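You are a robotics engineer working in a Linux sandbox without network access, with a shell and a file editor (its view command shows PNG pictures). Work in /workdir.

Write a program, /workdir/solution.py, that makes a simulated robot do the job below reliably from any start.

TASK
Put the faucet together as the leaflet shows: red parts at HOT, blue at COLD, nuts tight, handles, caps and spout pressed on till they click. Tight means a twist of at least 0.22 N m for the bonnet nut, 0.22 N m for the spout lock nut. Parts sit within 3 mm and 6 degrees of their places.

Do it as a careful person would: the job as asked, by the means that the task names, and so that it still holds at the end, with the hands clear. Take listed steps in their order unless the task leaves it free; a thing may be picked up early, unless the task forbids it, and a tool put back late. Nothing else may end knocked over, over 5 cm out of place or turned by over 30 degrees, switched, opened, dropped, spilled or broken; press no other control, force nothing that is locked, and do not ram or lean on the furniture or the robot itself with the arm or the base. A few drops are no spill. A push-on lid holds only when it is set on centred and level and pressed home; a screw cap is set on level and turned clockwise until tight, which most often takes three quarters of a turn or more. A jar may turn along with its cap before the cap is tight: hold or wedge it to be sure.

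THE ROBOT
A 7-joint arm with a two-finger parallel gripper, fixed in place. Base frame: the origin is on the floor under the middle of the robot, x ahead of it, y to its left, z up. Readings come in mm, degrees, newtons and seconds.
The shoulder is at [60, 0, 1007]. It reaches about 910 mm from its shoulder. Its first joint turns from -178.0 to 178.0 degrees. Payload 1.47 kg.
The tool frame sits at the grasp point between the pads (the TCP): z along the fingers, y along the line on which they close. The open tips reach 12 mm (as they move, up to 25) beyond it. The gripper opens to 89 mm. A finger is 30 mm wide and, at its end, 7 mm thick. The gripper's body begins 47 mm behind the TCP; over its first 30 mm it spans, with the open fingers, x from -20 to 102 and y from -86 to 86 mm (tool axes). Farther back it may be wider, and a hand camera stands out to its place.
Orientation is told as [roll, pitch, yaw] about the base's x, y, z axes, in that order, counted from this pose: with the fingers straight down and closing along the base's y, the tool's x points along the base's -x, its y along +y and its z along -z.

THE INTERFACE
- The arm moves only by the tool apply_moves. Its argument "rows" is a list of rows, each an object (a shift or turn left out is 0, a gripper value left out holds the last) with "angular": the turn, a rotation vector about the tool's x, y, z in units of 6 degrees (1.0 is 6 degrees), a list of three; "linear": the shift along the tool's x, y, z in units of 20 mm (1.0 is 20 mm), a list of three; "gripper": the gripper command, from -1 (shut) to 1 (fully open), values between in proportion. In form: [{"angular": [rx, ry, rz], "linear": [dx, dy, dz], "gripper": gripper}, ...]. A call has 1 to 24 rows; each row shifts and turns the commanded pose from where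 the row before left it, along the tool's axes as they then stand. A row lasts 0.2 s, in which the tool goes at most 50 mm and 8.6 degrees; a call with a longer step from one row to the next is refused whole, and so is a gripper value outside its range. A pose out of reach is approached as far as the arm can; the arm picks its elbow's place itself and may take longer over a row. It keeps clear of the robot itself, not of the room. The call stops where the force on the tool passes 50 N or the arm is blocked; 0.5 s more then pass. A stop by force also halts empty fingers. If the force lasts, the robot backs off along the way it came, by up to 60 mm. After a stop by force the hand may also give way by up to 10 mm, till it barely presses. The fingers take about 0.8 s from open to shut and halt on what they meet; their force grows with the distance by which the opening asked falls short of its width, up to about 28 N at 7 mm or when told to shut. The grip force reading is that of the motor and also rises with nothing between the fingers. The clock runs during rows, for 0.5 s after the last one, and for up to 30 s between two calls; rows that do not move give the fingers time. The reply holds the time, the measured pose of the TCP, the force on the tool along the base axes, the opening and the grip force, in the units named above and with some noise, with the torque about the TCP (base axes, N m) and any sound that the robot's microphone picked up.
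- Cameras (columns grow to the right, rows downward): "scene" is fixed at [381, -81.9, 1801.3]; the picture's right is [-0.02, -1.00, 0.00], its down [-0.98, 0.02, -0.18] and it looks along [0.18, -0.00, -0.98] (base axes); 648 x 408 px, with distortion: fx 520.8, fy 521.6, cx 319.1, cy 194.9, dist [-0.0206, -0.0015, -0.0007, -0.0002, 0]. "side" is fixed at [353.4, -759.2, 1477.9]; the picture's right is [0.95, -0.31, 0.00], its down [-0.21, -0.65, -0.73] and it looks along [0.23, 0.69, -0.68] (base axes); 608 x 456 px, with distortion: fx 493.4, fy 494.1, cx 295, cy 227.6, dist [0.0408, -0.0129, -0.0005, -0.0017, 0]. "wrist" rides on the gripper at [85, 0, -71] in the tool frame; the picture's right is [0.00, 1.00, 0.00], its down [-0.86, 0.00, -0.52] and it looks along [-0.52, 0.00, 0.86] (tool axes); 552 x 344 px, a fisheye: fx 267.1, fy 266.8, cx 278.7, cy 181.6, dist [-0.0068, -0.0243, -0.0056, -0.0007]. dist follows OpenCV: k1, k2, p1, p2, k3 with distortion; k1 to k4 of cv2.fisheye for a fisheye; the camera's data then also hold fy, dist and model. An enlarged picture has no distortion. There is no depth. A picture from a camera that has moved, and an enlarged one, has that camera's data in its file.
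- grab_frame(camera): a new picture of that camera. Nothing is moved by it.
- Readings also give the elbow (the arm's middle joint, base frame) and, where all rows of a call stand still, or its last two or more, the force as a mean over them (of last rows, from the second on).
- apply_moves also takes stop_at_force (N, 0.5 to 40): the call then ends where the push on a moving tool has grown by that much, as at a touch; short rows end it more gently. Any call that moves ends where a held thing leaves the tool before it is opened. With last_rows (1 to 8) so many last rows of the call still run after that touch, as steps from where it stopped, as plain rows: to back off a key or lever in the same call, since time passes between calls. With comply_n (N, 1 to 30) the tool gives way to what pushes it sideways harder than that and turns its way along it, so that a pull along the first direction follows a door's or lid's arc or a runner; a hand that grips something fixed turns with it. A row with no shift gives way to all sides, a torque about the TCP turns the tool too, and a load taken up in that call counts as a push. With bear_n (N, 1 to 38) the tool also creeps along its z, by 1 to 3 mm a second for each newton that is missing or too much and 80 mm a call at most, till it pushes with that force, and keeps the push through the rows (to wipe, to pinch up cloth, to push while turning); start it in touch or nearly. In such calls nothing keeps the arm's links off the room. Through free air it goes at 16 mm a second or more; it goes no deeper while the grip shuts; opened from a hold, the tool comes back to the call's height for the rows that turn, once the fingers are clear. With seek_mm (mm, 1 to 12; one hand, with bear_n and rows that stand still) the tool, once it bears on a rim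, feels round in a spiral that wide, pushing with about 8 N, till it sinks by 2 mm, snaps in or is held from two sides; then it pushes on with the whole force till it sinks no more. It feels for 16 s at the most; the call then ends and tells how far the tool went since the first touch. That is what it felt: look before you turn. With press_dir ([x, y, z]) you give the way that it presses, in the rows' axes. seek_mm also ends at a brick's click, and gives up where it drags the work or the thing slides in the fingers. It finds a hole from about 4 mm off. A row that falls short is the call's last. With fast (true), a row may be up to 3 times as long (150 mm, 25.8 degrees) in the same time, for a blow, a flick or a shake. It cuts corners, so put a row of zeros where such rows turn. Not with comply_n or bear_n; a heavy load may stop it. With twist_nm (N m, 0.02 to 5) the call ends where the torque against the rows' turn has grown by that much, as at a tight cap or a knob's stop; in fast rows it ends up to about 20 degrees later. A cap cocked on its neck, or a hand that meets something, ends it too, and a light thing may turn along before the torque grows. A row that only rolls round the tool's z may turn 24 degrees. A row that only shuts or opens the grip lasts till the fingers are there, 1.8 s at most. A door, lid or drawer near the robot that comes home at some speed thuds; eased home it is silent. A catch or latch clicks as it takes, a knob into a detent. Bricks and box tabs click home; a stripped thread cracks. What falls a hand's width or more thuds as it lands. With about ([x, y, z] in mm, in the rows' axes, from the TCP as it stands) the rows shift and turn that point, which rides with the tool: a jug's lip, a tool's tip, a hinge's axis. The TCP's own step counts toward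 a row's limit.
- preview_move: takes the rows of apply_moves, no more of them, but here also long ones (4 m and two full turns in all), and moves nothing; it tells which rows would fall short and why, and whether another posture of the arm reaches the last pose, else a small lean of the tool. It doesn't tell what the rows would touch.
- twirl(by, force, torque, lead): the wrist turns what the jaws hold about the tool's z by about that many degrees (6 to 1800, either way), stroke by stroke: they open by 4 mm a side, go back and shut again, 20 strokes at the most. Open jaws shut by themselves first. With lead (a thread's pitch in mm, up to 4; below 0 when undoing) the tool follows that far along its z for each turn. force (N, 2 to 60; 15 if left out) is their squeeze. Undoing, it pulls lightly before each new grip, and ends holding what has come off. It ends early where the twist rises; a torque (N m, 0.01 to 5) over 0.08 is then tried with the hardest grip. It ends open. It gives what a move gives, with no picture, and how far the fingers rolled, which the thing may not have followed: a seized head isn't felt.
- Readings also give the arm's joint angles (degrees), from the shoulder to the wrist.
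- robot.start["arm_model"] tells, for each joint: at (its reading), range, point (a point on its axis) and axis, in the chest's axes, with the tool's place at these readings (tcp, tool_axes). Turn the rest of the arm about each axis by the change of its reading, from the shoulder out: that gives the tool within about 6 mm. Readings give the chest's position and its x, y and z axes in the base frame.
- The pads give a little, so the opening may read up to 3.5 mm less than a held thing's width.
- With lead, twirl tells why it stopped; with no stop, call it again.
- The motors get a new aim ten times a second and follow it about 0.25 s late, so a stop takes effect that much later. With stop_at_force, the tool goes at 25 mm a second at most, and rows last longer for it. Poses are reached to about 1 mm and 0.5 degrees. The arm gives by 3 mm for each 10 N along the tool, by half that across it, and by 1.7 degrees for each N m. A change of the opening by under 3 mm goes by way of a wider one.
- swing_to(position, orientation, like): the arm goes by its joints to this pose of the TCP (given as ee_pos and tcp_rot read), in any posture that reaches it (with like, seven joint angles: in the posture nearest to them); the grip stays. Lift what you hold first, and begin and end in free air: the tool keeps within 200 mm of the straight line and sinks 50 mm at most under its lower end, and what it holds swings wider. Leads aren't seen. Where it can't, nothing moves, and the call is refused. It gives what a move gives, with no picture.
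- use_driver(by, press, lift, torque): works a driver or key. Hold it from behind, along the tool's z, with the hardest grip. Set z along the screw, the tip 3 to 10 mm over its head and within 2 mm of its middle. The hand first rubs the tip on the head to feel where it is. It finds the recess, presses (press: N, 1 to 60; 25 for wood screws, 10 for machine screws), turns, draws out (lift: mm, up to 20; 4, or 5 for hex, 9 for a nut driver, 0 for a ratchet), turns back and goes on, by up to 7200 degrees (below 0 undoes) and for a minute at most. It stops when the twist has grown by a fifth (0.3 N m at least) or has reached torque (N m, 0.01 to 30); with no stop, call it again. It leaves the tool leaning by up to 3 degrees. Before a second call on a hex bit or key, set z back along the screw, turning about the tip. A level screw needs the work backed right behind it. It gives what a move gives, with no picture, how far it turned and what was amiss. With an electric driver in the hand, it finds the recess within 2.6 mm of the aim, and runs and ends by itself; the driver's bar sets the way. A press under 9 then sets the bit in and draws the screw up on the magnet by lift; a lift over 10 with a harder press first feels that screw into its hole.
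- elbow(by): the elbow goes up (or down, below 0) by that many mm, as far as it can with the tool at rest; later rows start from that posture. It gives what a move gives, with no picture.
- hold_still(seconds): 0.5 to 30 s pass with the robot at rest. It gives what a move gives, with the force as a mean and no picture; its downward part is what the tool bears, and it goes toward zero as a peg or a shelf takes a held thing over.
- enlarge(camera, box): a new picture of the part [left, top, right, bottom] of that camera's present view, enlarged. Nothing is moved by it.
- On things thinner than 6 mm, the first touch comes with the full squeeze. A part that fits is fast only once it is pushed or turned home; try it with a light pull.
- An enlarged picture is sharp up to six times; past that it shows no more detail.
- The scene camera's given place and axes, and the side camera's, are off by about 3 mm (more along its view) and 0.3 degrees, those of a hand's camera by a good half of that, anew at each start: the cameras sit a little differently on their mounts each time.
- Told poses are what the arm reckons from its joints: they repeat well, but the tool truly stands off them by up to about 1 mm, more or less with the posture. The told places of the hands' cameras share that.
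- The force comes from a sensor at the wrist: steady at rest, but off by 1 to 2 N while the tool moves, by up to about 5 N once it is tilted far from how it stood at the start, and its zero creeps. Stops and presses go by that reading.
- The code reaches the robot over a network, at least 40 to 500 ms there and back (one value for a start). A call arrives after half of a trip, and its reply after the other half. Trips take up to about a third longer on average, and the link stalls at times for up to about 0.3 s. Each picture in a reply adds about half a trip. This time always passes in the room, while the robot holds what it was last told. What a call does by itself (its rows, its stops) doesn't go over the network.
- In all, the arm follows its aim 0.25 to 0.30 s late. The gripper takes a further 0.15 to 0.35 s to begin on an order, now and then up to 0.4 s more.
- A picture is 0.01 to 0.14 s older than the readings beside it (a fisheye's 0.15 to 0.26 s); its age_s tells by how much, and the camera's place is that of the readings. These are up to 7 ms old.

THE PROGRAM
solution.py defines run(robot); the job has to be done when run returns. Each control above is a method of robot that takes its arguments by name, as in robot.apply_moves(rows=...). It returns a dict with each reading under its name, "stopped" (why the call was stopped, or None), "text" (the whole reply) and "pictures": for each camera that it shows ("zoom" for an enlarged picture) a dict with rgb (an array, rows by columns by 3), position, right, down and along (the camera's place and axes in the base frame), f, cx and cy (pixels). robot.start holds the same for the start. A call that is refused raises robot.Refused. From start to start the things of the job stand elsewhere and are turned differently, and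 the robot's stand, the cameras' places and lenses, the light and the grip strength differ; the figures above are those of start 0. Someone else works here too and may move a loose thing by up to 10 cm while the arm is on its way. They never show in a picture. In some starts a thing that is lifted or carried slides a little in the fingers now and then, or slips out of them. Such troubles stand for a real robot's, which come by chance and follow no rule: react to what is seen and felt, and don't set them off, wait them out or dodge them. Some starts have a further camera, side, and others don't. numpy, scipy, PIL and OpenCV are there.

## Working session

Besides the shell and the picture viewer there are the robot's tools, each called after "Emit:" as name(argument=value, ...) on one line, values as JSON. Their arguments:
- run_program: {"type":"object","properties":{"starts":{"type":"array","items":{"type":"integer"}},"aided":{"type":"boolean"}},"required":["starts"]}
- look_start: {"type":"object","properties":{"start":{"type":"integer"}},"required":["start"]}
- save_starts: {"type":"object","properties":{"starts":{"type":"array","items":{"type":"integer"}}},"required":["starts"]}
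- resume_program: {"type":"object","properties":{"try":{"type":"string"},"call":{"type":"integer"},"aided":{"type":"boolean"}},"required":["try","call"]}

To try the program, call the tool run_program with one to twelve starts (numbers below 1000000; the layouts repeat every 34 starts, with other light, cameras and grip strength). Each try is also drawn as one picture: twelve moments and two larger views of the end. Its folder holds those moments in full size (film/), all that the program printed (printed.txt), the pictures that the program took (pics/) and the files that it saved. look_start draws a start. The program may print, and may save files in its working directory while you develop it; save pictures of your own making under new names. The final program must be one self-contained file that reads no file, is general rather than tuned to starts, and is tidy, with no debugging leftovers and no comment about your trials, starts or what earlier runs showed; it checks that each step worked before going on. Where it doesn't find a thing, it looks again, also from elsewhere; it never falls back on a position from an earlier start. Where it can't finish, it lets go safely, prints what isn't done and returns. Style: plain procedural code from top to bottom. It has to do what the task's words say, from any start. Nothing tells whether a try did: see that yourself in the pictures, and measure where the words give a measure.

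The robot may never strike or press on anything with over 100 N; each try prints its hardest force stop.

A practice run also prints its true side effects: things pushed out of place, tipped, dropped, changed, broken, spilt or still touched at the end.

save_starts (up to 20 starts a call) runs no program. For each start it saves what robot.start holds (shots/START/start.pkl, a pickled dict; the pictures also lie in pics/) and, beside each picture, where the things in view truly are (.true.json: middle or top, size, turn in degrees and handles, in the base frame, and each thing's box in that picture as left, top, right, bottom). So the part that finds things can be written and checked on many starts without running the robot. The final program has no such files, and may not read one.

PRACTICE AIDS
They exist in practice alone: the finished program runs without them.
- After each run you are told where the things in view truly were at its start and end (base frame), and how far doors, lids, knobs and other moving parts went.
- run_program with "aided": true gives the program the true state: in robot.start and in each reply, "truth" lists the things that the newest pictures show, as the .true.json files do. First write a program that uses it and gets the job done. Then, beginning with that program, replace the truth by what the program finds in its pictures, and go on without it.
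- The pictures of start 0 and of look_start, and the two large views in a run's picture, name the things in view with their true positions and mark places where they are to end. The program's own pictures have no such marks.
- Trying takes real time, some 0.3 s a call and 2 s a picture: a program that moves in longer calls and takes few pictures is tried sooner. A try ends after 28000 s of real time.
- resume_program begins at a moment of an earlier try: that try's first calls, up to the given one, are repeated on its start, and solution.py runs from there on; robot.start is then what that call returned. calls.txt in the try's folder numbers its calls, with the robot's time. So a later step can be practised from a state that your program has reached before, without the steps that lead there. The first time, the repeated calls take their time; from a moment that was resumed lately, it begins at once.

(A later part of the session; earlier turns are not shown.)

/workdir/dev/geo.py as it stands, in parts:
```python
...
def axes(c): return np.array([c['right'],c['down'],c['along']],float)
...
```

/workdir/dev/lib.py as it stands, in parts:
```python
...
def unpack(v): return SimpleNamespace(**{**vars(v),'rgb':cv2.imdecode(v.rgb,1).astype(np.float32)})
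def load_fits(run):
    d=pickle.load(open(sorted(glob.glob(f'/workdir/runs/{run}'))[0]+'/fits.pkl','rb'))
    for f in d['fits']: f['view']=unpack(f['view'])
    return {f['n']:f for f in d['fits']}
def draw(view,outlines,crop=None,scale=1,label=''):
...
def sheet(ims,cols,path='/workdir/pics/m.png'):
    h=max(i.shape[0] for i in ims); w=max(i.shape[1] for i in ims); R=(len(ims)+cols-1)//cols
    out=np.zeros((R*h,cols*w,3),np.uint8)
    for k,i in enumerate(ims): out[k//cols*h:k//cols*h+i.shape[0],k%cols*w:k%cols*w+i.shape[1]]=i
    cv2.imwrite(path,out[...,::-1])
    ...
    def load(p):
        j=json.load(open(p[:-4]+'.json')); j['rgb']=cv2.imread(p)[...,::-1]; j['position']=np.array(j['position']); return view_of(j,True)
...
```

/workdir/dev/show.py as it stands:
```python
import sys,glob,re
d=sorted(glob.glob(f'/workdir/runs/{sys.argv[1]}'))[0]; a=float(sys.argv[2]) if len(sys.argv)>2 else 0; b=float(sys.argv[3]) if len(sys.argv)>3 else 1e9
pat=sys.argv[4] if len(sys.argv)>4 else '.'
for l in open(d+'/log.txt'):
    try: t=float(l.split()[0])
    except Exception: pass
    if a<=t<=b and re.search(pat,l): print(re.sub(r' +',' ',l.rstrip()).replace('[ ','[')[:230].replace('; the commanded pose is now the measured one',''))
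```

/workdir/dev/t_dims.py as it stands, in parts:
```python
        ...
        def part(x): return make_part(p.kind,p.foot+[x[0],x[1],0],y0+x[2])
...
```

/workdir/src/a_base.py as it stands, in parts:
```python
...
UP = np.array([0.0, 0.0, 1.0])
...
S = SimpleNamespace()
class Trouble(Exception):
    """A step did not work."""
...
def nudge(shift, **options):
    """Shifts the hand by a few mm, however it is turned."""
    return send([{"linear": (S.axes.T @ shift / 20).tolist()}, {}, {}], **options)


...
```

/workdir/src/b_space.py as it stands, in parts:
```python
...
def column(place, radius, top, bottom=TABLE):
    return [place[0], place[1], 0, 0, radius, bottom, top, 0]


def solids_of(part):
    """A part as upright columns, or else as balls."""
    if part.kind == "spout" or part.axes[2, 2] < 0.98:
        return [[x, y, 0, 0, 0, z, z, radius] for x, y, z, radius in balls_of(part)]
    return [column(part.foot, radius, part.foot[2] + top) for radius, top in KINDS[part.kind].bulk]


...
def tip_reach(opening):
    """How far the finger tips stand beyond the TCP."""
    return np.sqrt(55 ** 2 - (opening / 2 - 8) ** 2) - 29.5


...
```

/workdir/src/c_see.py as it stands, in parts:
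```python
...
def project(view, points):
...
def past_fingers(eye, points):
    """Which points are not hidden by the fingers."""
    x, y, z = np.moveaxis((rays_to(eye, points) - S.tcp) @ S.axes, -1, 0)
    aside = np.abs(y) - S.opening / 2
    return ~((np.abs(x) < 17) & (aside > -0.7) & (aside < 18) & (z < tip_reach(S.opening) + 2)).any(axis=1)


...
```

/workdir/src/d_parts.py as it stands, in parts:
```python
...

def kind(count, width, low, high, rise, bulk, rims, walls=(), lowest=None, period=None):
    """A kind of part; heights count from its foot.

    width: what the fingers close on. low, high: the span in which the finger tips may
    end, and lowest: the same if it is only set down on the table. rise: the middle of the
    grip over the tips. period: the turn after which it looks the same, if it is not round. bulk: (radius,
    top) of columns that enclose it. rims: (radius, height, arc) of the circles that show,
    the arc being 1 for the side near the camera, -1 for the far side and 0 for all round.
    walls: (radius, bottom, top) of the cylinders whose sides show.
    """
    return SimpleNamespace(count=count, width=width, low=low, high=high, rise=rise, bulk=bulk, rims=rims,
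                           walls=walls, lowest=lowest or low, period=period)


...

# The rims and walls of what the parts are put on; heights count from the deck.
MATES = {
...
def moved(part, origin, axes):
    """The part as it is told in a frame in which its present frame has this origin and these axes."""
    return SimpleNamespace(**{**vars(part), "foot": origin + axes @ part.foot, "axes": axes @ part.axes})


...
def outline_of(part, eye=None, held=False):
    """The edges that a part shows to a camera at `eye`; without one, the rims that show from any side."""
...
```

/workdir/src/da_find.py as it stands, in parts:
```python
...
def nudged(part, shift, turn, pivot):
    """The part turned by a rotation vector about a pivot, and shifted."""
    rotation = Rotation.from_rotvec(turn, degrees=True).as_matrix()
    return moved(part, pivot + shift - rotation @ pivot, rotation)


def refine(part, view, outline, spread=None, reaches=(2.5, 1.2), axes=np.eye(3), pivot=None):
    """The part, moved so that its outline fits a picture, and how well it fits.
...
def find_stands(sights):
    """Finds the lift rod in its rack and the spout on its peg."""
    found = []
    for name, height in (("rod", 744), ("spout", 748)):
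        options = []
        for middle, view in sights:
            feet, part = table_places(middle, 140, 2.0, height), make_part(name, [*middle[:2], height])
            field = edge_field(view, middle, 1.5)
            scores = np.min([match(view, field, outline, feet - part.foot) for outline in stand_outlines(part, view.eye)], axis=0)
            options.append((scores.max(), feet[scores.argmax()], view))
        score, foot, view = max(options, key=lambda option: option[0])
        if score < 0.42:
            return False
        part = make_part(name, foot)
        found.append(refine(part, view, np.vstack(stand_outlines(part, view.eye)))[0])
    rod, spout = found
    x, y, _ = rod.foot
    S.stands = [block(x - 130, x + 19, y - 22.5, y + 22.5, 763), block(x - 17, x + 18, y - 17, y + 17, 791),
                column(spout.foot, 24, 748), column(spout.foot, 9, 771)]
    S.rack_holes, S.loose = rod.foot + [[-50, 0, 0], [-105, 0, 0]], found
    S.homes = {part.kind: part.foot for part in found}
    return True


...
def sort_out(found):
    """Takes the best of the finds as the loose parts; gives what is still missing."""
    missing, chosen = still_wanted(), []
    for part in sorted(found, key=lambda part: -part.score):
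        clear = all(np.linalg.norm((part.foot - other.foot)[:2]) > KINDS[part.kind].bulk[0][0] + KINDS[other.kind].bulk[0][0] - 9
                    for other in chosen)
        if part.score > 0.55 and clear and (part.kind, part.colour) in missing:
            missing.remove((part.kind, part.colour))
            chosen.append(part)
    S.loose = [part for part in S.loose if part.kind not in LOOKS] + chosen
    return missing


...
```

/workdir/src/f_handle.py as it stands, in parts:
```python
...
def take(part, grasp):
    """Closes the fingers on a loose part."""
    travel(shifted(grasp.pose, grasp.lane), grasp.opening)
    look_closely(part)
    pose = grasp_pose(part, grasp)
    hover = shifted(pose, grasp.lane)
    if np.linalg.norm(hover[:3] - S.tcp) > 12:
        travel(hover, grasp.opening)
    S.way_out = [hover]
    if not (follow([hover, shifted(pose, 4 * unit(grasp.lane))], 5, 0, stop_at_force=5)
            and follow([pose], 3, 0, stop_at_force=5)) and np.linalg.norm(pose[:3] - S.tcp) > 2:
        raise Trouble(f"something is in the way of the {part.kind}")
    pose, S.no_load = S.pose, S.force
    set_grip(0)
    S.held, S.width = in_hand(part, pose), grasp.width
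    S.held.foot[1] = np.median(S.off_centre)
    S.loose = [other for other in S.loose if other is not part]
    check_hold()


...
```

View /workdir/pics/m.png

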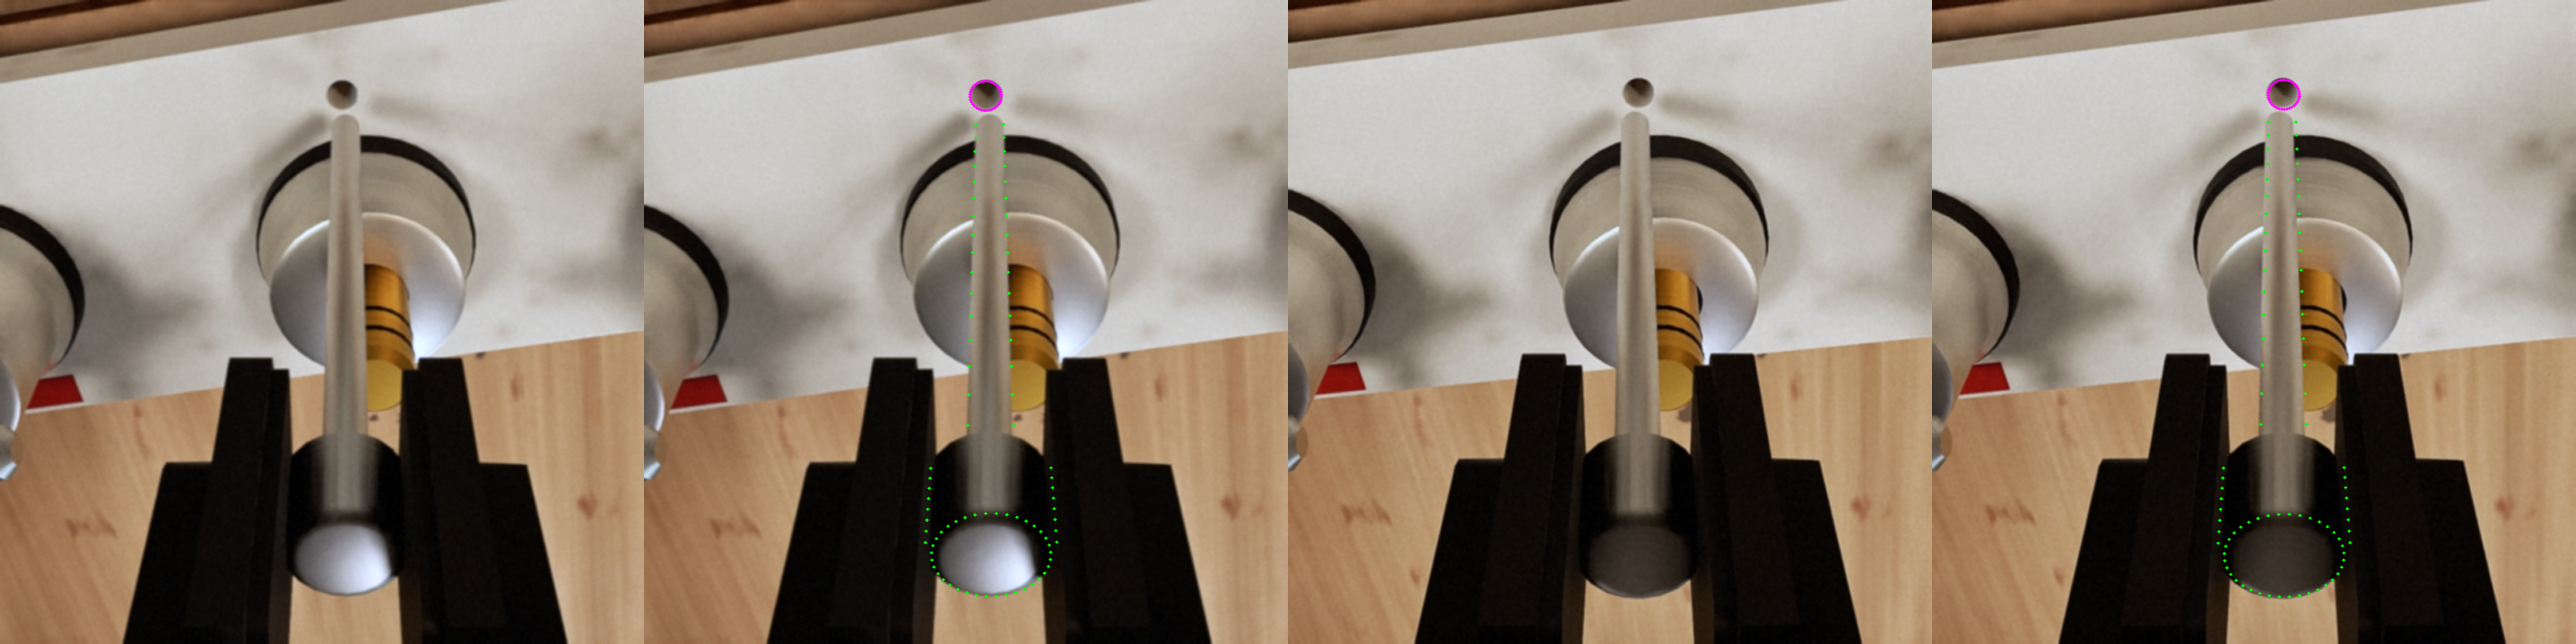

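```bash
cd /workdir; cat > /tmp/a.py <<'E'
exec(open('/workdir/dev/lib.py').read())
d=pickle.load(open('/workdir/runs/028_start12/tipped.pkl','rb'))
print([(s[0],s[1]) for s in d['shots']])
sheet([draw(unpack(s[2]),[],scale=1.2) for s in d['shots'][1:4]],3)
E
python3 /tmp/a.py; tail -5 runs/028_start12/calls.txt; ls runs/028_start12 runs/028_start12/pics | head -40
```

```text
[('survey', array([ 60., 250., 760.])), ('survey', array([-150.,  215.,  760.])), ('survey', array([-150.,    0.,  760.])), ('survey', array([-150., -215.,  760.])), ('survey', array([  50., -250.,  760.]))]
171 380.7 s enlarge
172 383.3 s apply_moves
173 383.6 s enlarge
174 386.6 s apply_moves
175 390.3 s apply_moves
runs/028_start12:
calls.txt
film
film.png
fit001.jpg
fit002.jpg
fits.pkl
log.txt
pics
printed.txt
solution.py
tipped.pkl

runs/028_start12/pics:
158_wrist.json
158_wrist.png
167_zoom.json
167_zoom.png
188_zoom.json
188_zoom.png
202_zoom.json
202_zoom.png
204_zoom.json
204_zoom.png
206_zoom.json
206_zoom.png
208_zoom.json
208_zoom.png
210_zoom.json
210_zoom.png
```

View /workdir/pics/m.png

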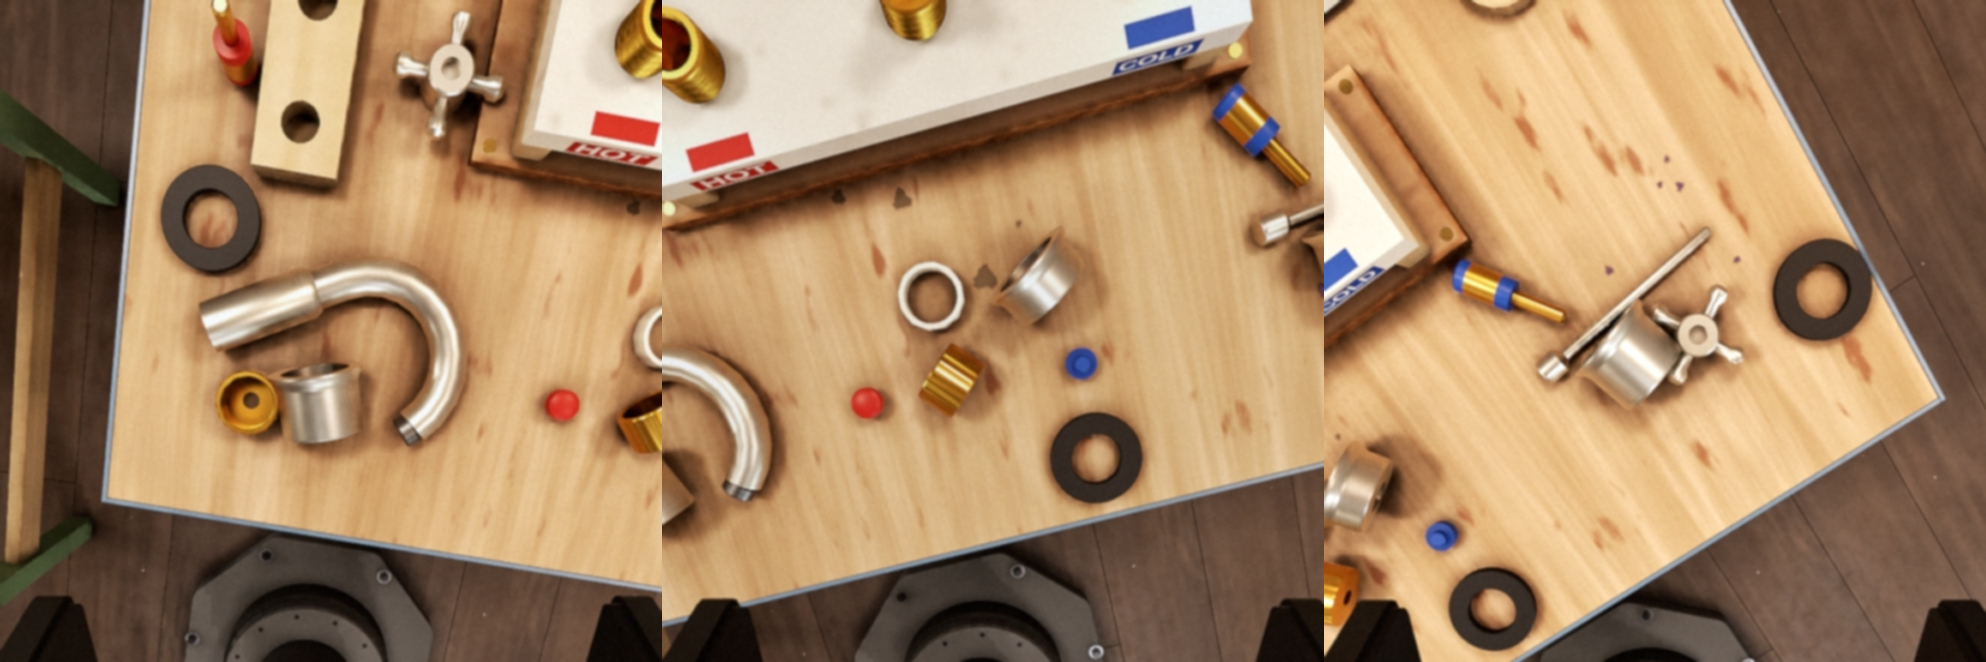

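```bash
cd /workdir; cat > /tmp/a.py <<'E'
import glob,re,collections,numpy as np
D=collections.defaultdict(list)
for f in sorted(glob.glob('/workdir/runs/02[0-5]*/log.txt')):
    for l in open(f):
        m=re.search(r'fit \d+ (\w+) ([a-z ]+) at \[(.*?)\] d \[(.*?)\] rot \[(.*?)\] share (\S+) n (\d+)',l)
        if m and m[1] in('seated_part','look_closely','measure_mate'): D[m[1],m[2]].append([*map(float,m[4].split()),float(m[6]),int(m[7])])
for k,v in sorted(D.items()):
    v=np.array(v); print(k,len(v),'xy max %.1f'%np.hypot(v[:,0],v[:,1]).max(),'z %.1f..%.1f'%(v[:,2].min(),v[:,2].max()),'share',np.sort(v[:,3])[:4],'n',v[:,4].min())
E
python3 /tmp/a.py; python3 dev/show.py 025_start4 0 9999 'STEP|lower|twist|twirl|rose|snap' | cut -c1-170 | tail -62
```

```text
('look_closely', 'bell') 14 xy max 0.7 z 0.0..0.0 share [0.94 0.96 0.97 0.97] n 72.0
('look_closely', 'bonnet nut') 27 xy max 0.6 z 0.0..0.0 share [0.93 0.96 0.96 0.96] n 72.0
('look_closely', 'cap') 14 xy max 0.9 z 0.0..0.0 share [0.57 0.6  0.65 1.  ] n 40.0
('look_closely', 'cartridge') 21 xy max 0.7 z 0.0..0.0 share [0.88 0.88 0.89 0.9 ] n 99.0
('look_closely', 'collar') 6 xy max 0.5 z 0.0..0.0 share [0.94 0.99 1.   1.  ] n 65.0
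('look_closely', 'handle') 13 xy max 0.7 z 0.0..0.0 share [0.79 0.81 0.82 0.84] n 112.0
('look_closely', 'lock nut') 8 xy max 0.6 z 0.0..0.0 share [0.88 0.96 0.96 0.96] n 56.0
('look_closely', 'ring') 37 xy max 0.7 z 0.0..0.0 share [0.82 0.83 0.87 0.88] n 76.0
('look_closely', 'rod') 6 xy max 1.0 z 0.0..0.0 share [0.26 0.28 0.3  0.83] n 70.0
('look_closely', 'spout') 3 xy max 0.4 z 0.0..0.0 share [0.97 0.99 1.  ] n 86.0
('measure_mate', 'hub') 4 xy max 0.8 z 0.0..0.0 share [0.89 0.94 1.   1.  ] n 16.0
('measure_mate', 'valve') 20 xy max 1.9 z 0.0..0.0 share [0.59 0.64 0.7  0.73] n 21.0
('seated_part', 'bell') 10 xy max 0.5 z -1.1..-0.0 share [0.92 0.94 0.96 0.98] n 53.0
('seated_part', 'bonnet nut') 19 xy max 1.2 z -1.7..0.8 share [0.77 0.88 0.88 0.9 ] n 48.0
('seated_part', 'cap') 7 xy max 0.4 z -0.3..1.0 share [0.93 0.97 1.   1.  ] n 40.0
('seated_part', 'cartridge') 20 xy max 0.7 z -1.5..1.7 share [0.66 0.73 0.75 0.76] n 108.0
('seated_part', 'collar') 5 xy max 0.8 z -0.7..0.2 share [0.87 0.89 0.89 0.93] n 45.0
('seated_part', 'handle') 9 xy max 0.4 z -0.5..1.5 share [0.76 0.8  0.81 0.82] n 112.0
('seated_part', 'lock nut') 5 xy max 0.5 z -1.4..0.2 share [0.86 0.89 0.92 1.  ] n 20.0
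('seated_part', 'ring') 30 xy max 1.0 z -1.6..0.1 share [0.62 0.63 0.66 0.68] n 46.0
('seated_part', 'rod') 2 xy max 0.9 z 0.9..2.0 share [0.4  0.72] n 72.0
('seated_part', 'spout') 2 xy max 1.1 z -0.4..-0.2 share [0.19 0.83] n 80.0
 33 == STEP ring at HOT real 38 calls 14
 60 lower 4 gap 0.0 F [-0.1 -0.4 0.8] xy [0.2 101.1]
 64 == STEP ring on the middle post real 65 calls 26
 92 lower 4 gap -0.2 F [-0.4 -0.5 0.6] xy [0.1 -0. ]
 96 == STEP ring at COLD real 97 calls 40
 121 lower 4 gap -0.2 F [-0.2 -0.1 1. ] xy [0.6 -101.9]
 124 == STEP red cartridge at HOT real 123 calls 51
 143 lower 4 gap 0.3 F [-0.1 -0.1 0.5] xy [-0. 101.9]
 146 == STEP blue cartridge at COLD real 143 calls 61
 171 lower 4 gap 0.2 F [0.4 -0.2 0.5] xy [0.9 -101.7]
 174 == STEP bonnet nut at HOT real 168 calls 72
 200 lower 4 gap 0.3 F [0.2 -0.6 0.5] xy [-0.7 101.9]
 302 ~ ['fingers rolled: 193.0', 'strokes: 4', 'stopped: the twist at the wrist rose to the torque asked for'] F [-0.1 -0.8 0.3] open 52.5 pose [-0.5 100.3 844.4 -18.5 -0
 306 == STEP bonnet nut at COLD real 282 calls 93
 333 lower 4 gap 4.8 F [-0.1 -0.4 -0.5] xy [-0.2 -101.5]
 336 lower 11 gap -0.8 F [-3. -0.1 2.2] xy [-0.9 -101.2]
 338 lower 3 gap -0.8 F [-3.3 0.1 2.4] xy [-0.8 -101.3]
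 440 ~ ['fingers rolled: 182.0', 'strokes: 4', 'stopped: the twist at the wrist rose to the torque asked for'] F [-0. -0.8 0.6] open 52.5 pose [-0.6 -102.7 844.2 -35.9 -0
 443 == STEP lock nut on the middle post real 412 calls 117
 468 lower 4 gap 0.2 F [0.4 -0.6 1.2] xy [0.7 0.2]
 639 ~ ['fingers rolled: 319.0', 'strokes: 4', 'stopped: the twist at the wrist rose to the torque asked for'] F [-0. -0.6 0.6] open 52.0 pose [-0.4 -1.5 835.2 -133. 0.5]
 644 == STEP bell at HOT real 571 calls 140
 676 lower 4 gap 0.2 F [-0.1 -0.8 0.7] xy [0.6 101. ]
 679 == STEP bell at COLD real 604 calls 153
 704 lower 4 gap 0.5 F [-0.6 -1.1 0.5] xy [0.5 -101.9]
 707 == STEP collar on the middle post real 629 calls 164
 737 lower 4 gap 0.0 F [-0.8 -1.3 0.5] xy [0.3 -0.5]
 740 == STEP handle at HOT real 664 calls 176
 762 ~ ['heard: snap'] F [-1.5 -1.9 -1.2] open 46.5 pose [1.4 101.8 875.3 44.4 0.2]
 762 lower 4 gap 0.5 F [-1.5 -1.9 -1.2] xy [0.1 101.2] click
 765 == STEP handle at COLD real 682 calls 186
 791 ~ ['heard: snap'] F [1.3 -0.8 -1.6] open 42.8 pose [-0.2 -102.9 875. -44.8 -0.5]
 791 lower 4 gap 0.9 F [1.3 -0.8 -1.6] xy [0.8 -101.5] click
 794 == STEP red cap at HOT real 705 calls 200
 814 lower 4 gap 1.5 F [-0.3 -1. 0.8] xy [0.6 101.6]
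 817 ~ ['heard: snap'] F [0.9 -0.8 0.6] open 17.2 pose [-1. 100.6 900.6 -13.1 1. ]
 817 lower 11 gap 0.2 F [0.9 -0.8 0.6] xy [0.9 101.7] click
 818 lower 3 gap 0.2 F [1.1 -0.8 -0.3] xy [0.9 101.9] click
 821 == STEP blue cap at COLD real 728 calls 213
 842 lower 4 gap 1.3 F [-0.8 -0.6 1. ] xy [1. -101.6]
 845 lower 11 gap 1.0 F [-1.4 -0.7 8.1] xy [1.4 -101.7]
 846 ~ ['heard: snap'] F [0.4 -1.2 0.7] open 16.8 pose [-1.1 -102. 900.1 -42.5 0.8]
 846 lower 3 gap -0.0 F [0.4 -1.2 0.7] xy [0.8 -101.5] click
 849 == STEP rod in its hole real 747 calls 228
 880 lower 4 gap -0.2 F [-0.6 -0.7 0.8] xy [39. 0.4]
 884 == STEP spout on the middle post real 771 calls 242
 918 lower 4 gap -0.4 F [-0.7 -1.1 -1.5] xy [0.7 -0.5]
 919 lower 11 gap -0.7 F [-2.2 -1.1 4.1] xy [1.2 -0.4]
 921 ~ ['heard: snap'] F [0.2 -1.3 -1.7] open 20.8 pose [-15.4 -1.3 944.3 -0.1 23.8]
 921 lower 3 gap -1.5 F [0.2 -1.3 -1.7] xy [1.4 -0.1] click
```

```bash
cd /workdir; python3 - <<'E'
import re
def sub(f,a,b,n=1):
    s=open(f).read(); assert s.count(a)>=1,(f,a); open(f,'w').write(s.replace(a,b) if n==0 else s.replace(a,b,n))
P='src/d_parts.py'
s=open(P).read()
a=s.index('def kind('); b=s.index('# The rims and walls of what')
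s=s[:a]+'''def kind(count, width, low, high, rise, drums, rims, walls=(), lowest=None, period=None):
    """A kind of part; heights count from its foot.

    width: what the fingers close on. low, high: the span in which the finger tips may end,
    and lowest: the same if it is only set down on the table. rise: the middle of the grip
    over the tips. drums: (radius, bottom, top) of the cylinders that it is made of. rims:
    (radius, height, arc) of the circles that show when it stands, the arc being 1 for the
    side near the camera, -1 for the far side and 0 for all round. walls: the cylinders
    whose sides show then. period: the turn after which it looks the same, if it is not round.
    """
    return SimpleNamespace(count=count, width=width, low=low, high=high, rise=rise, drums=drums, rims=rims,
                           walls=walls, lowest=lowest or low, period=period, radius=max(drums)[0])


KINDS = {
    "ring": kind(3, 54, 1.0, 4.6, 3, [(27, 0, 8)], [(14.85, 8, 0), (26.7, 7.8, -1), (26.75, 0.2, 1)]),
    "cartridge": kind(2, 8, 36, 48, 11, [(9, 0, 32), (4, 32, 62)],
                      [(8.7, 31.8, 0), (2.8, 62, 0), (8.75, 24, 1), (8.75, 6, 1)], [(4, 36, 60)]),
    "bonnet nut": kind(2, 35, 5, 13, 7, [(17.6, 0, 22)], [(5, 21.8, 0), (17.6, 20.6, 0)]),
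    "lock nut": kind(1, 35, 2, 7.5, 4, [(17.6, 0, 12)], [(14.55, 12, 0), (17.6, 12, -1)]),
    "bell": kind(2, 44.5, 14, 24, 9, [(26, 0, 7), (22.25, 7, 35)], [(5.3, 35, 0), (22, 34.3, 0)]),
    "collar": kind(1, 44.5, 8, 14, 6, [(26, 0, 7), (22.25, 7, 22)], [(9.3, 22, 0), (22, 21.4, 0)]),
    "handle": kind(2, 43.2, 5, 8.5, 11, [(11.5, 0, 26), (28.5, 11, 23)], [(5.15, 26, 0), (10.5, 26, 0)],
                   lowest=1.5, period=90),
    "cap": kind(2, 17.6, 6.8, 9.3, 3, [(4.5, 0, 6), (8.8, 6, 14)], [(8.65, 12.85, -1), (8.75, 6, 1)], lowest=1.5),
    "rod": kind(1, 15, 103, 114, 8, [(3, 0, 108), (7.5, 108, 122)], [(6.7, 122, -1), (2.9, 0.3, 1), (7.4, 108, 1)],
                [(3, 2, 50), (3, 56, 100)]),
    "spout": kind(1, 21, 0, 0, 0, [(14, 0, 60)], [(14, 0.2, 1), (14, 59.5, 1), (11, 64, 1)], [(14, 2, 58)], period=360),
}

'''+s[b:]
s=s.replace('''                           for radius, top in KINDS[part.kind].bulk
                           for height in np.linspace(3, top - 3, int(top / 16) + 2)])''','''                           for radius, bottom, top in KINDS[part.kind].drums
                           for height in np.linspace(bottom + 3, top - 3, int((top - bottom) / 16) + 2)])''')
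open(P,'w').write(s)
sub('src/b_space.py','''return [column(part.foot, radius, part.foot[2] + top) for radius, top in KINDS[part.kind].bulk]''','''return [column(part.foot, radius, part.foot[2] + top, part.foot[2] + bottom) for radius, bottom, top in KINDS[part.kind].drums]''')
sub('src/da_find.py','KINDS[part.kind].bulk[0][0] + KINDS[other.kind].bulk[0][0]','KINDS[part.kind].radius + KINDS[other.kind].radius')
sub('src/da_find.py','score < 0.42','score < 0.54')
sub('src/f_handle.py','KINDS[part.kind].bulk[0][0]','KINDS[part.kind].radius')
sub('src/f_handle.py','''        raise Trouble(f"something is in the way of the {part.kind}")
''','''        raise Trouble(f"something is in the way of the {part.kind}")
    if np.linalg.norm(pose[:3] - S.tcp) > 0.6:
        nudge(0.8 * (pose[:3] - S.tcp))
''')
E
cat > /tmp/a.py <<'E'
exec(open('/workdir/dev/lib.py').read())
S.off_centre=[0]
for run in ('025_start11','025_start4','022_start4'):
    F=load_fits(run); last=None
    for n,f in F.items():
        if f['part'].kind!='rod': continue
        v=f['view']; S.tcp,S.axes,S.opening,S.width=f['tcp'],f['axes'],f['opening'],15
        if f['who']=='measure_hold':
            if last is not None and np.allclose(last,S.tcp): continue
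            last=S.tcp; S.held=moved(f['part'],-S.axes.T@S.tcp,S.axes.T)
            pads = S.tcp + (tip_reach(S.width) - 8) * S.axes[:, 2]; out=[]
            for slide, tilt in ((0, 0), (3, 0), (6, 0), (2, 8), (2, -8)):
                g=nudged(f['part'],-slide*UP,tilt*S.axes[:,1],pads); o=outline_of(g,v.eye,True); o=o[past_fingers(v.eye,o[:,:3])]
                s,sh=refine(g,v,o,(1.5,1.5,1,0,2,0),(2.5,1),S.axes,pads); out.append(f'{s.foot} {sh:.2f}')
            print(run,n,f['part'].foot,'|',*out)
        else:
            o=outline_of(f['part'],v.eye); o=o[past_fingers(v.eye,o[:,:3])]
            s,sh=refine(f['part'],v,o,(0.6,0.6,3,0,0,0) if f['who']=='seated_part' else None); print(run,n,f['who'],f['part'].foot,s.foot,round(sh,2),len(o),'was',f['seen'].foot,round(f['share'],2))
E
python3 /tmp/a.py
```

```text
025_start11 1 find_stands [ 60. 250. 744.] [ 59.22 249.66 744.  ] 0.77 60 was [ 59.24 250.45 744.  ] 0.92
025_start11 58 look_closely [ 59.27 250.06 744.  ] [ 58.79 250.31 744.  ] 0.62 82 was [ 59.24 250.45 744.  ] 0.83
025_start11 59 [ 37.93  -0.83 812.6 ] | [ 36.69  -0.53 812.6 ] 0.81 [ 36.69  -0.54 809.92] 0.59 [ 35.44  -0.36 806.65] 0.66 [ 56.71  -3.71 813.19] 0.54 [ 25.43   1.33 812.08] 0.54
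025_start11 67 [ 38.12  -0.7  811.94] | [ 38.33  -0.91 811.22] 0.73 [ 37.29  -0.76 809.02] 0.56 [ 35.83  -0.59 805.79] 0.61 [ 56.84  -3.76 811.64] 0.47 [ 25.12   1.2  811.12] 0.69
025_start11 75 [ 38.51  -0.07 812.38] | [ 38.7   0.1 812.7] 0.52 [ 37.3    0.29 809.6 ] 0.55 [ 35.78   0.53 806.13] 0.53 [ 56.51  -3.12 811.72] 0.52 [ 25.16   2.42 811.81] 0.65
025_start11 83 look_closely [-109.81    3.67  740.  ] [-111.41    3.37  740.  ] 0.2 84 was [-108.81    3.42  740.  ] 0.28
025_start11 84 look_closely [-106.81    3.67  740.  ] [-106.37    3.18  740.  ] 0.16 82 was [-106.88    3.52  740.  ] 0.3
025_start11 85 look_closely [-107.81    3.67  740.  ] [-106.89    3.49  740.  ] 0.21 84 was [-107.03    3.7   740.  ] 0.26
025_start4 1 find_stands [ 60. 250. 744.] [ 59.12 250.27 744.  ] 0.73 60 was [ 60.29 250.07 744.  ] 0.93
025_start4 73 look_closely [ 60.77 250.29 744.  ] [ 59.94 249.96 744.  ] 0.74 82 was [ 60.29 250.07 744.  ] 0.84
025_start4 74 [ 38.26   0.34 812.1 ] | [ 37.17   0.94 811.85] 0.75 [ 37.05   0.91 809.52] 0.66 [ 38.82   0.73 806.35] 0.67 [ 56.53  -1.63 811.63] 0.47 [ 24.17   2.37 811.55] 0.56
025_start4 82 seated_part [ 38.98   0.41 752.  ] [ 38.86   0.08 752.99] 0.31 88 was [ 38.67  -0.53 754.01] 0.4
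022_start4 1 find_stands [ 60. 250. 744.] [ 59.46 250.5  744.  ] 0.67 60 was [ 60.27 250.32 744.  ] 0.93
022_start4 58 look_closely [ 60.8 250.2 744. ] [ 59.99 250.22 744.  ] 0.74 80 was [ 60.27 250.32 744.  ] 0.87
022_start4 59 [ 39.39  -0.5  810.9 ] | [ 38.48   1.25 810.71] 0.83 [ 42.91   0.65 808.41] 0.64 [ 41.88   0.7  804.88] 0.73 [ 56.35  -1.04 810.86] 0.54 [ 26.2    2.63 810.5 ] 0.61
022_start4 60 seated_part [ 38.81  -0.06 752.  ] [ 38.51  -0.14 752.82] 0.41 88 was [ 38.5   -0.15 752.85] 0.72
```

```bash
cd /workdir; cat > /tmp/a.py <<'E'
exec(open('/workdir/dev/lib.py').read())
ims=[]
for run,ns in (('025_start11',(58,59,67,75)),('025_start4',(73,74,82)),('022_start4',(58,59,60))):
    F=load_fits(run)
    for n in ns:
        f=F[n]; v=f['view']; p=f['part']
        for h,r in ((116,14),(0,8)):
            if h==0 and f['who']!='measure_hold': continue
            c=p.foot+h*UP; u=project(v,c[None])[0]; k=r*v.focus[0]/np.linalg.norm(c-v.eye)
            ims.append(draw(v,[outline_of(p,v.eye)[::2]],[u[0]-k,u[1]-k,u[0]+k,u[1]+k],scale=125/k,label=f'{run[-7:]} {n} {f["who"]}'))
sheet(ims,5)
E
python3 /tmp/a.py
```

```text
(no output)
```

View /workdir/pics/m.png

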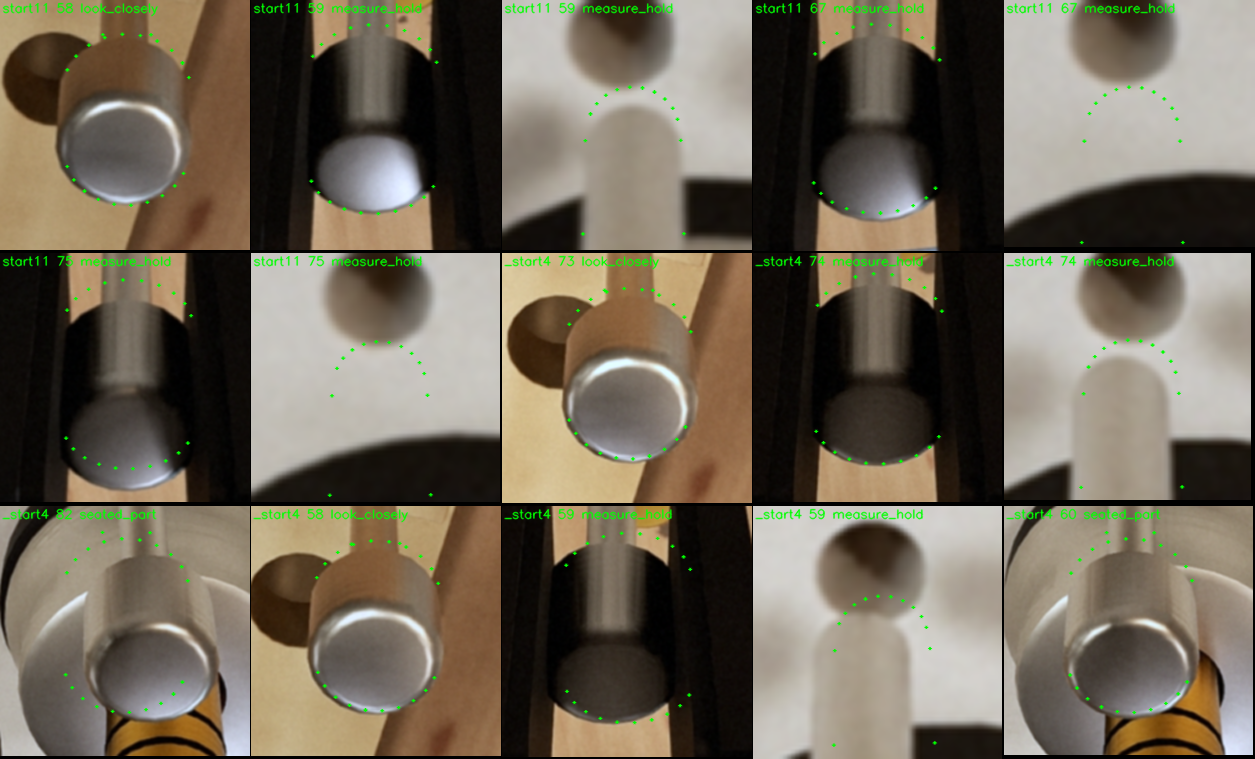

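```bash
cd /workdir; python3 - <<'E'
def sub(f,a,b):
    s=open(f).read(); assert s.count(a)==1,(f,a); open(f,'w').write(s.replace(a,b))
sub('src/d_parts.py','''[(3, 0, 108), (7.5, 108, 122)], [(6.7, 122, -1), (2.9, 0.3, 1), (7.4, 108, 1)],
                [(3, 2, 50), (3, 56, 100)])''','''[(3, 0, 110), (7.5, 110, 122)], [(7.1, 121.6, -1), (2.9, 1.2, 1), (7.35, 110.2, 1)],
                [(3, 3, 50), (3, 56, 100)])''')
E
sed -i 's/(1.5,1.5,1,0,2,0)/(1.5,1.5,1,0.5,2,0)/' /dev/null; cat > /tmp/a.py <<'E'
exec(open('/workdir/dev/lib.py').read())
S.off_centre=[0]
for run in ('025_start11','025_start4','022_start4'):
    F=load_fits(run); last=None
    for n,f in F.items():
        if f['part'].kind!='rod' or n>82: continue
        v=f['view']; S.tcp,S.axes,S.opening,S.width=f['tcp'],f['axes'],f['opening'],15
        if f['who']=='measure_hold':
            if last is not None and np.allclose(last,S.tcp): continue
            last=S.tcp; S.held=moved(f['part'],-S.axes.T@S.tcp,S.axes.T)
            pads = S.tcp + (tip_reach(S.width) - 8) * S.axes[:, 2]; out=[]
            for slide, tilt in ((0, 0), (3, 0), (6, 0), (0, 4), (0, -4), (2, 8), (2, -8)):
                g=nudged(f['part'],-slide*UP,tilt*S.axes[:,1],pads); o=outline_of(g,v.eye,True); o=o[past_fingers(v.eye,o[:,:3])]
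                s,sh=refine(g,v,o,(1.5,1.5,1,0.5,2,0),(2.5,1),S.axes,pads); out.append(f'{s.foot.round(1)} {sh:.2f}')
            print(run,n,f['part'].foot,'|',*out)
        elif f['who']!='find_stands':
            o=outline_of(f['part'],v.eye); o=o[past_fingers(v.eye,o[:,:3])]
            s,sh=refine(f['part'],v,o,(0.6,0.6,3,0,0,0) if f['who']=='seated_part' else None); print(run,n,f['who'],f['part'].foot,s.foot,round(sh,2),len(o),'was',f['seen'].foot,round(f['share'],2))
E
python3 /tmp/a.py
```

```text
025_start11 58 look_closely [ 59.27 250.06 744.  ] [ 59.74 250.61 744.  ] 0.71 82 was [ 59.24 250.45 744.  ] 0.83
025_start11 59 [ 37.93  -0.83 812.6 ] | [ 37.   -0.7 812.6] 0.96 [ 36.2  -0.6 810.6] 0.80 [ 35.7  -0.5 806.4] 0.68 [ 45.   -1.6 812.9] 0.93 [ 34.2  -0.2 812.8] 0.82 [ 48.2  -2.5 812.1] 0.61 [ 26.5   1.1 812.6] 0.84
025_start11 67 [ 38.12  -0.7  811.94] | [ 39.5  -1.  813. ] 0.60 [ 37.7  -0.7 808.9] 0.54 [ 36.2  -0.7 805.8] 0.62 [ 45.8  -1.6 812.9] 0.63 [ 32.8  -0.2 813.5] 0.73 [ 51.4  -3.2 810.4] 0.52 [ 25.5   0.9 811. ] 0.63
025_start11 75 [ 38.51  -0.07 812.38] | [ 39.2  -0.1 812.9] 0.62 [ 37.5   0.2 809.4] 0.51 [ 36.1   0.5 806.1] 0.51 [ 45.4  -1.2 812.4] 0.77 [ 32.2   1.4 813.4] 0.75 [ 57.1  -3.2 812. ] 0.52 [ 25.3   2.5 811.4] 0.65
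025_start4 73 look_closely [ 60.77 250.29 744.  ] [ 60.77 250.21 744.  ] 0.71 82 was [ 60.29 250.07 744.  ] 0.84
025_start4 74 [ 38.26   0.34 812.1 ] | [ 38.    1.  813.1] 0.89 [ 37.6   1.1 809.8] 0.76 [ 36.1   1.3 806.1] 0.74 [ 45.7  -0.4 813.2] 0.87 [ 33.5   1.6 813.3] 0.79 [ 57.2  -1.8 812.4] 0.56 [ 24.3   2.5 811.8] 0.59
025_start4 82 seated_part [ 38.98   0.41 752.  ] [ 38.83   0.03 751.77] 0.28 88 was [ 38.67  -0.53 754.01] 0.4
022_start4 58 look_closely [ 60.8 250.2 744. ] [ 60.73 250.45 744.  ] 0.74 80 was [ 60.27 250.32 744.  ] 0.87
022_start4 59 [ 39.39  -0.5  810.9 ] | [ 39.3   0.8 812. ] 0.98 [ 40.4   0.8 808.1] 0.64 [ 42.3   0.3 804.8] 0.74 [ 45.2  -0.2 811.9] 0.93 [ 35.6   1.3 812.2] 0.83 [ 57.   -1.7 811.5] 0.59 [ 26.    3.1 809.8] 0.52
022_start4 60 seated_part [ 38.81  -0.06 752.  ] [ 38.97  -0.21 752.88] 0.6 88 was [ 38.5   -0.15 752.85] 0.72sed: couldn't edit /dev/null: not a regular file
```

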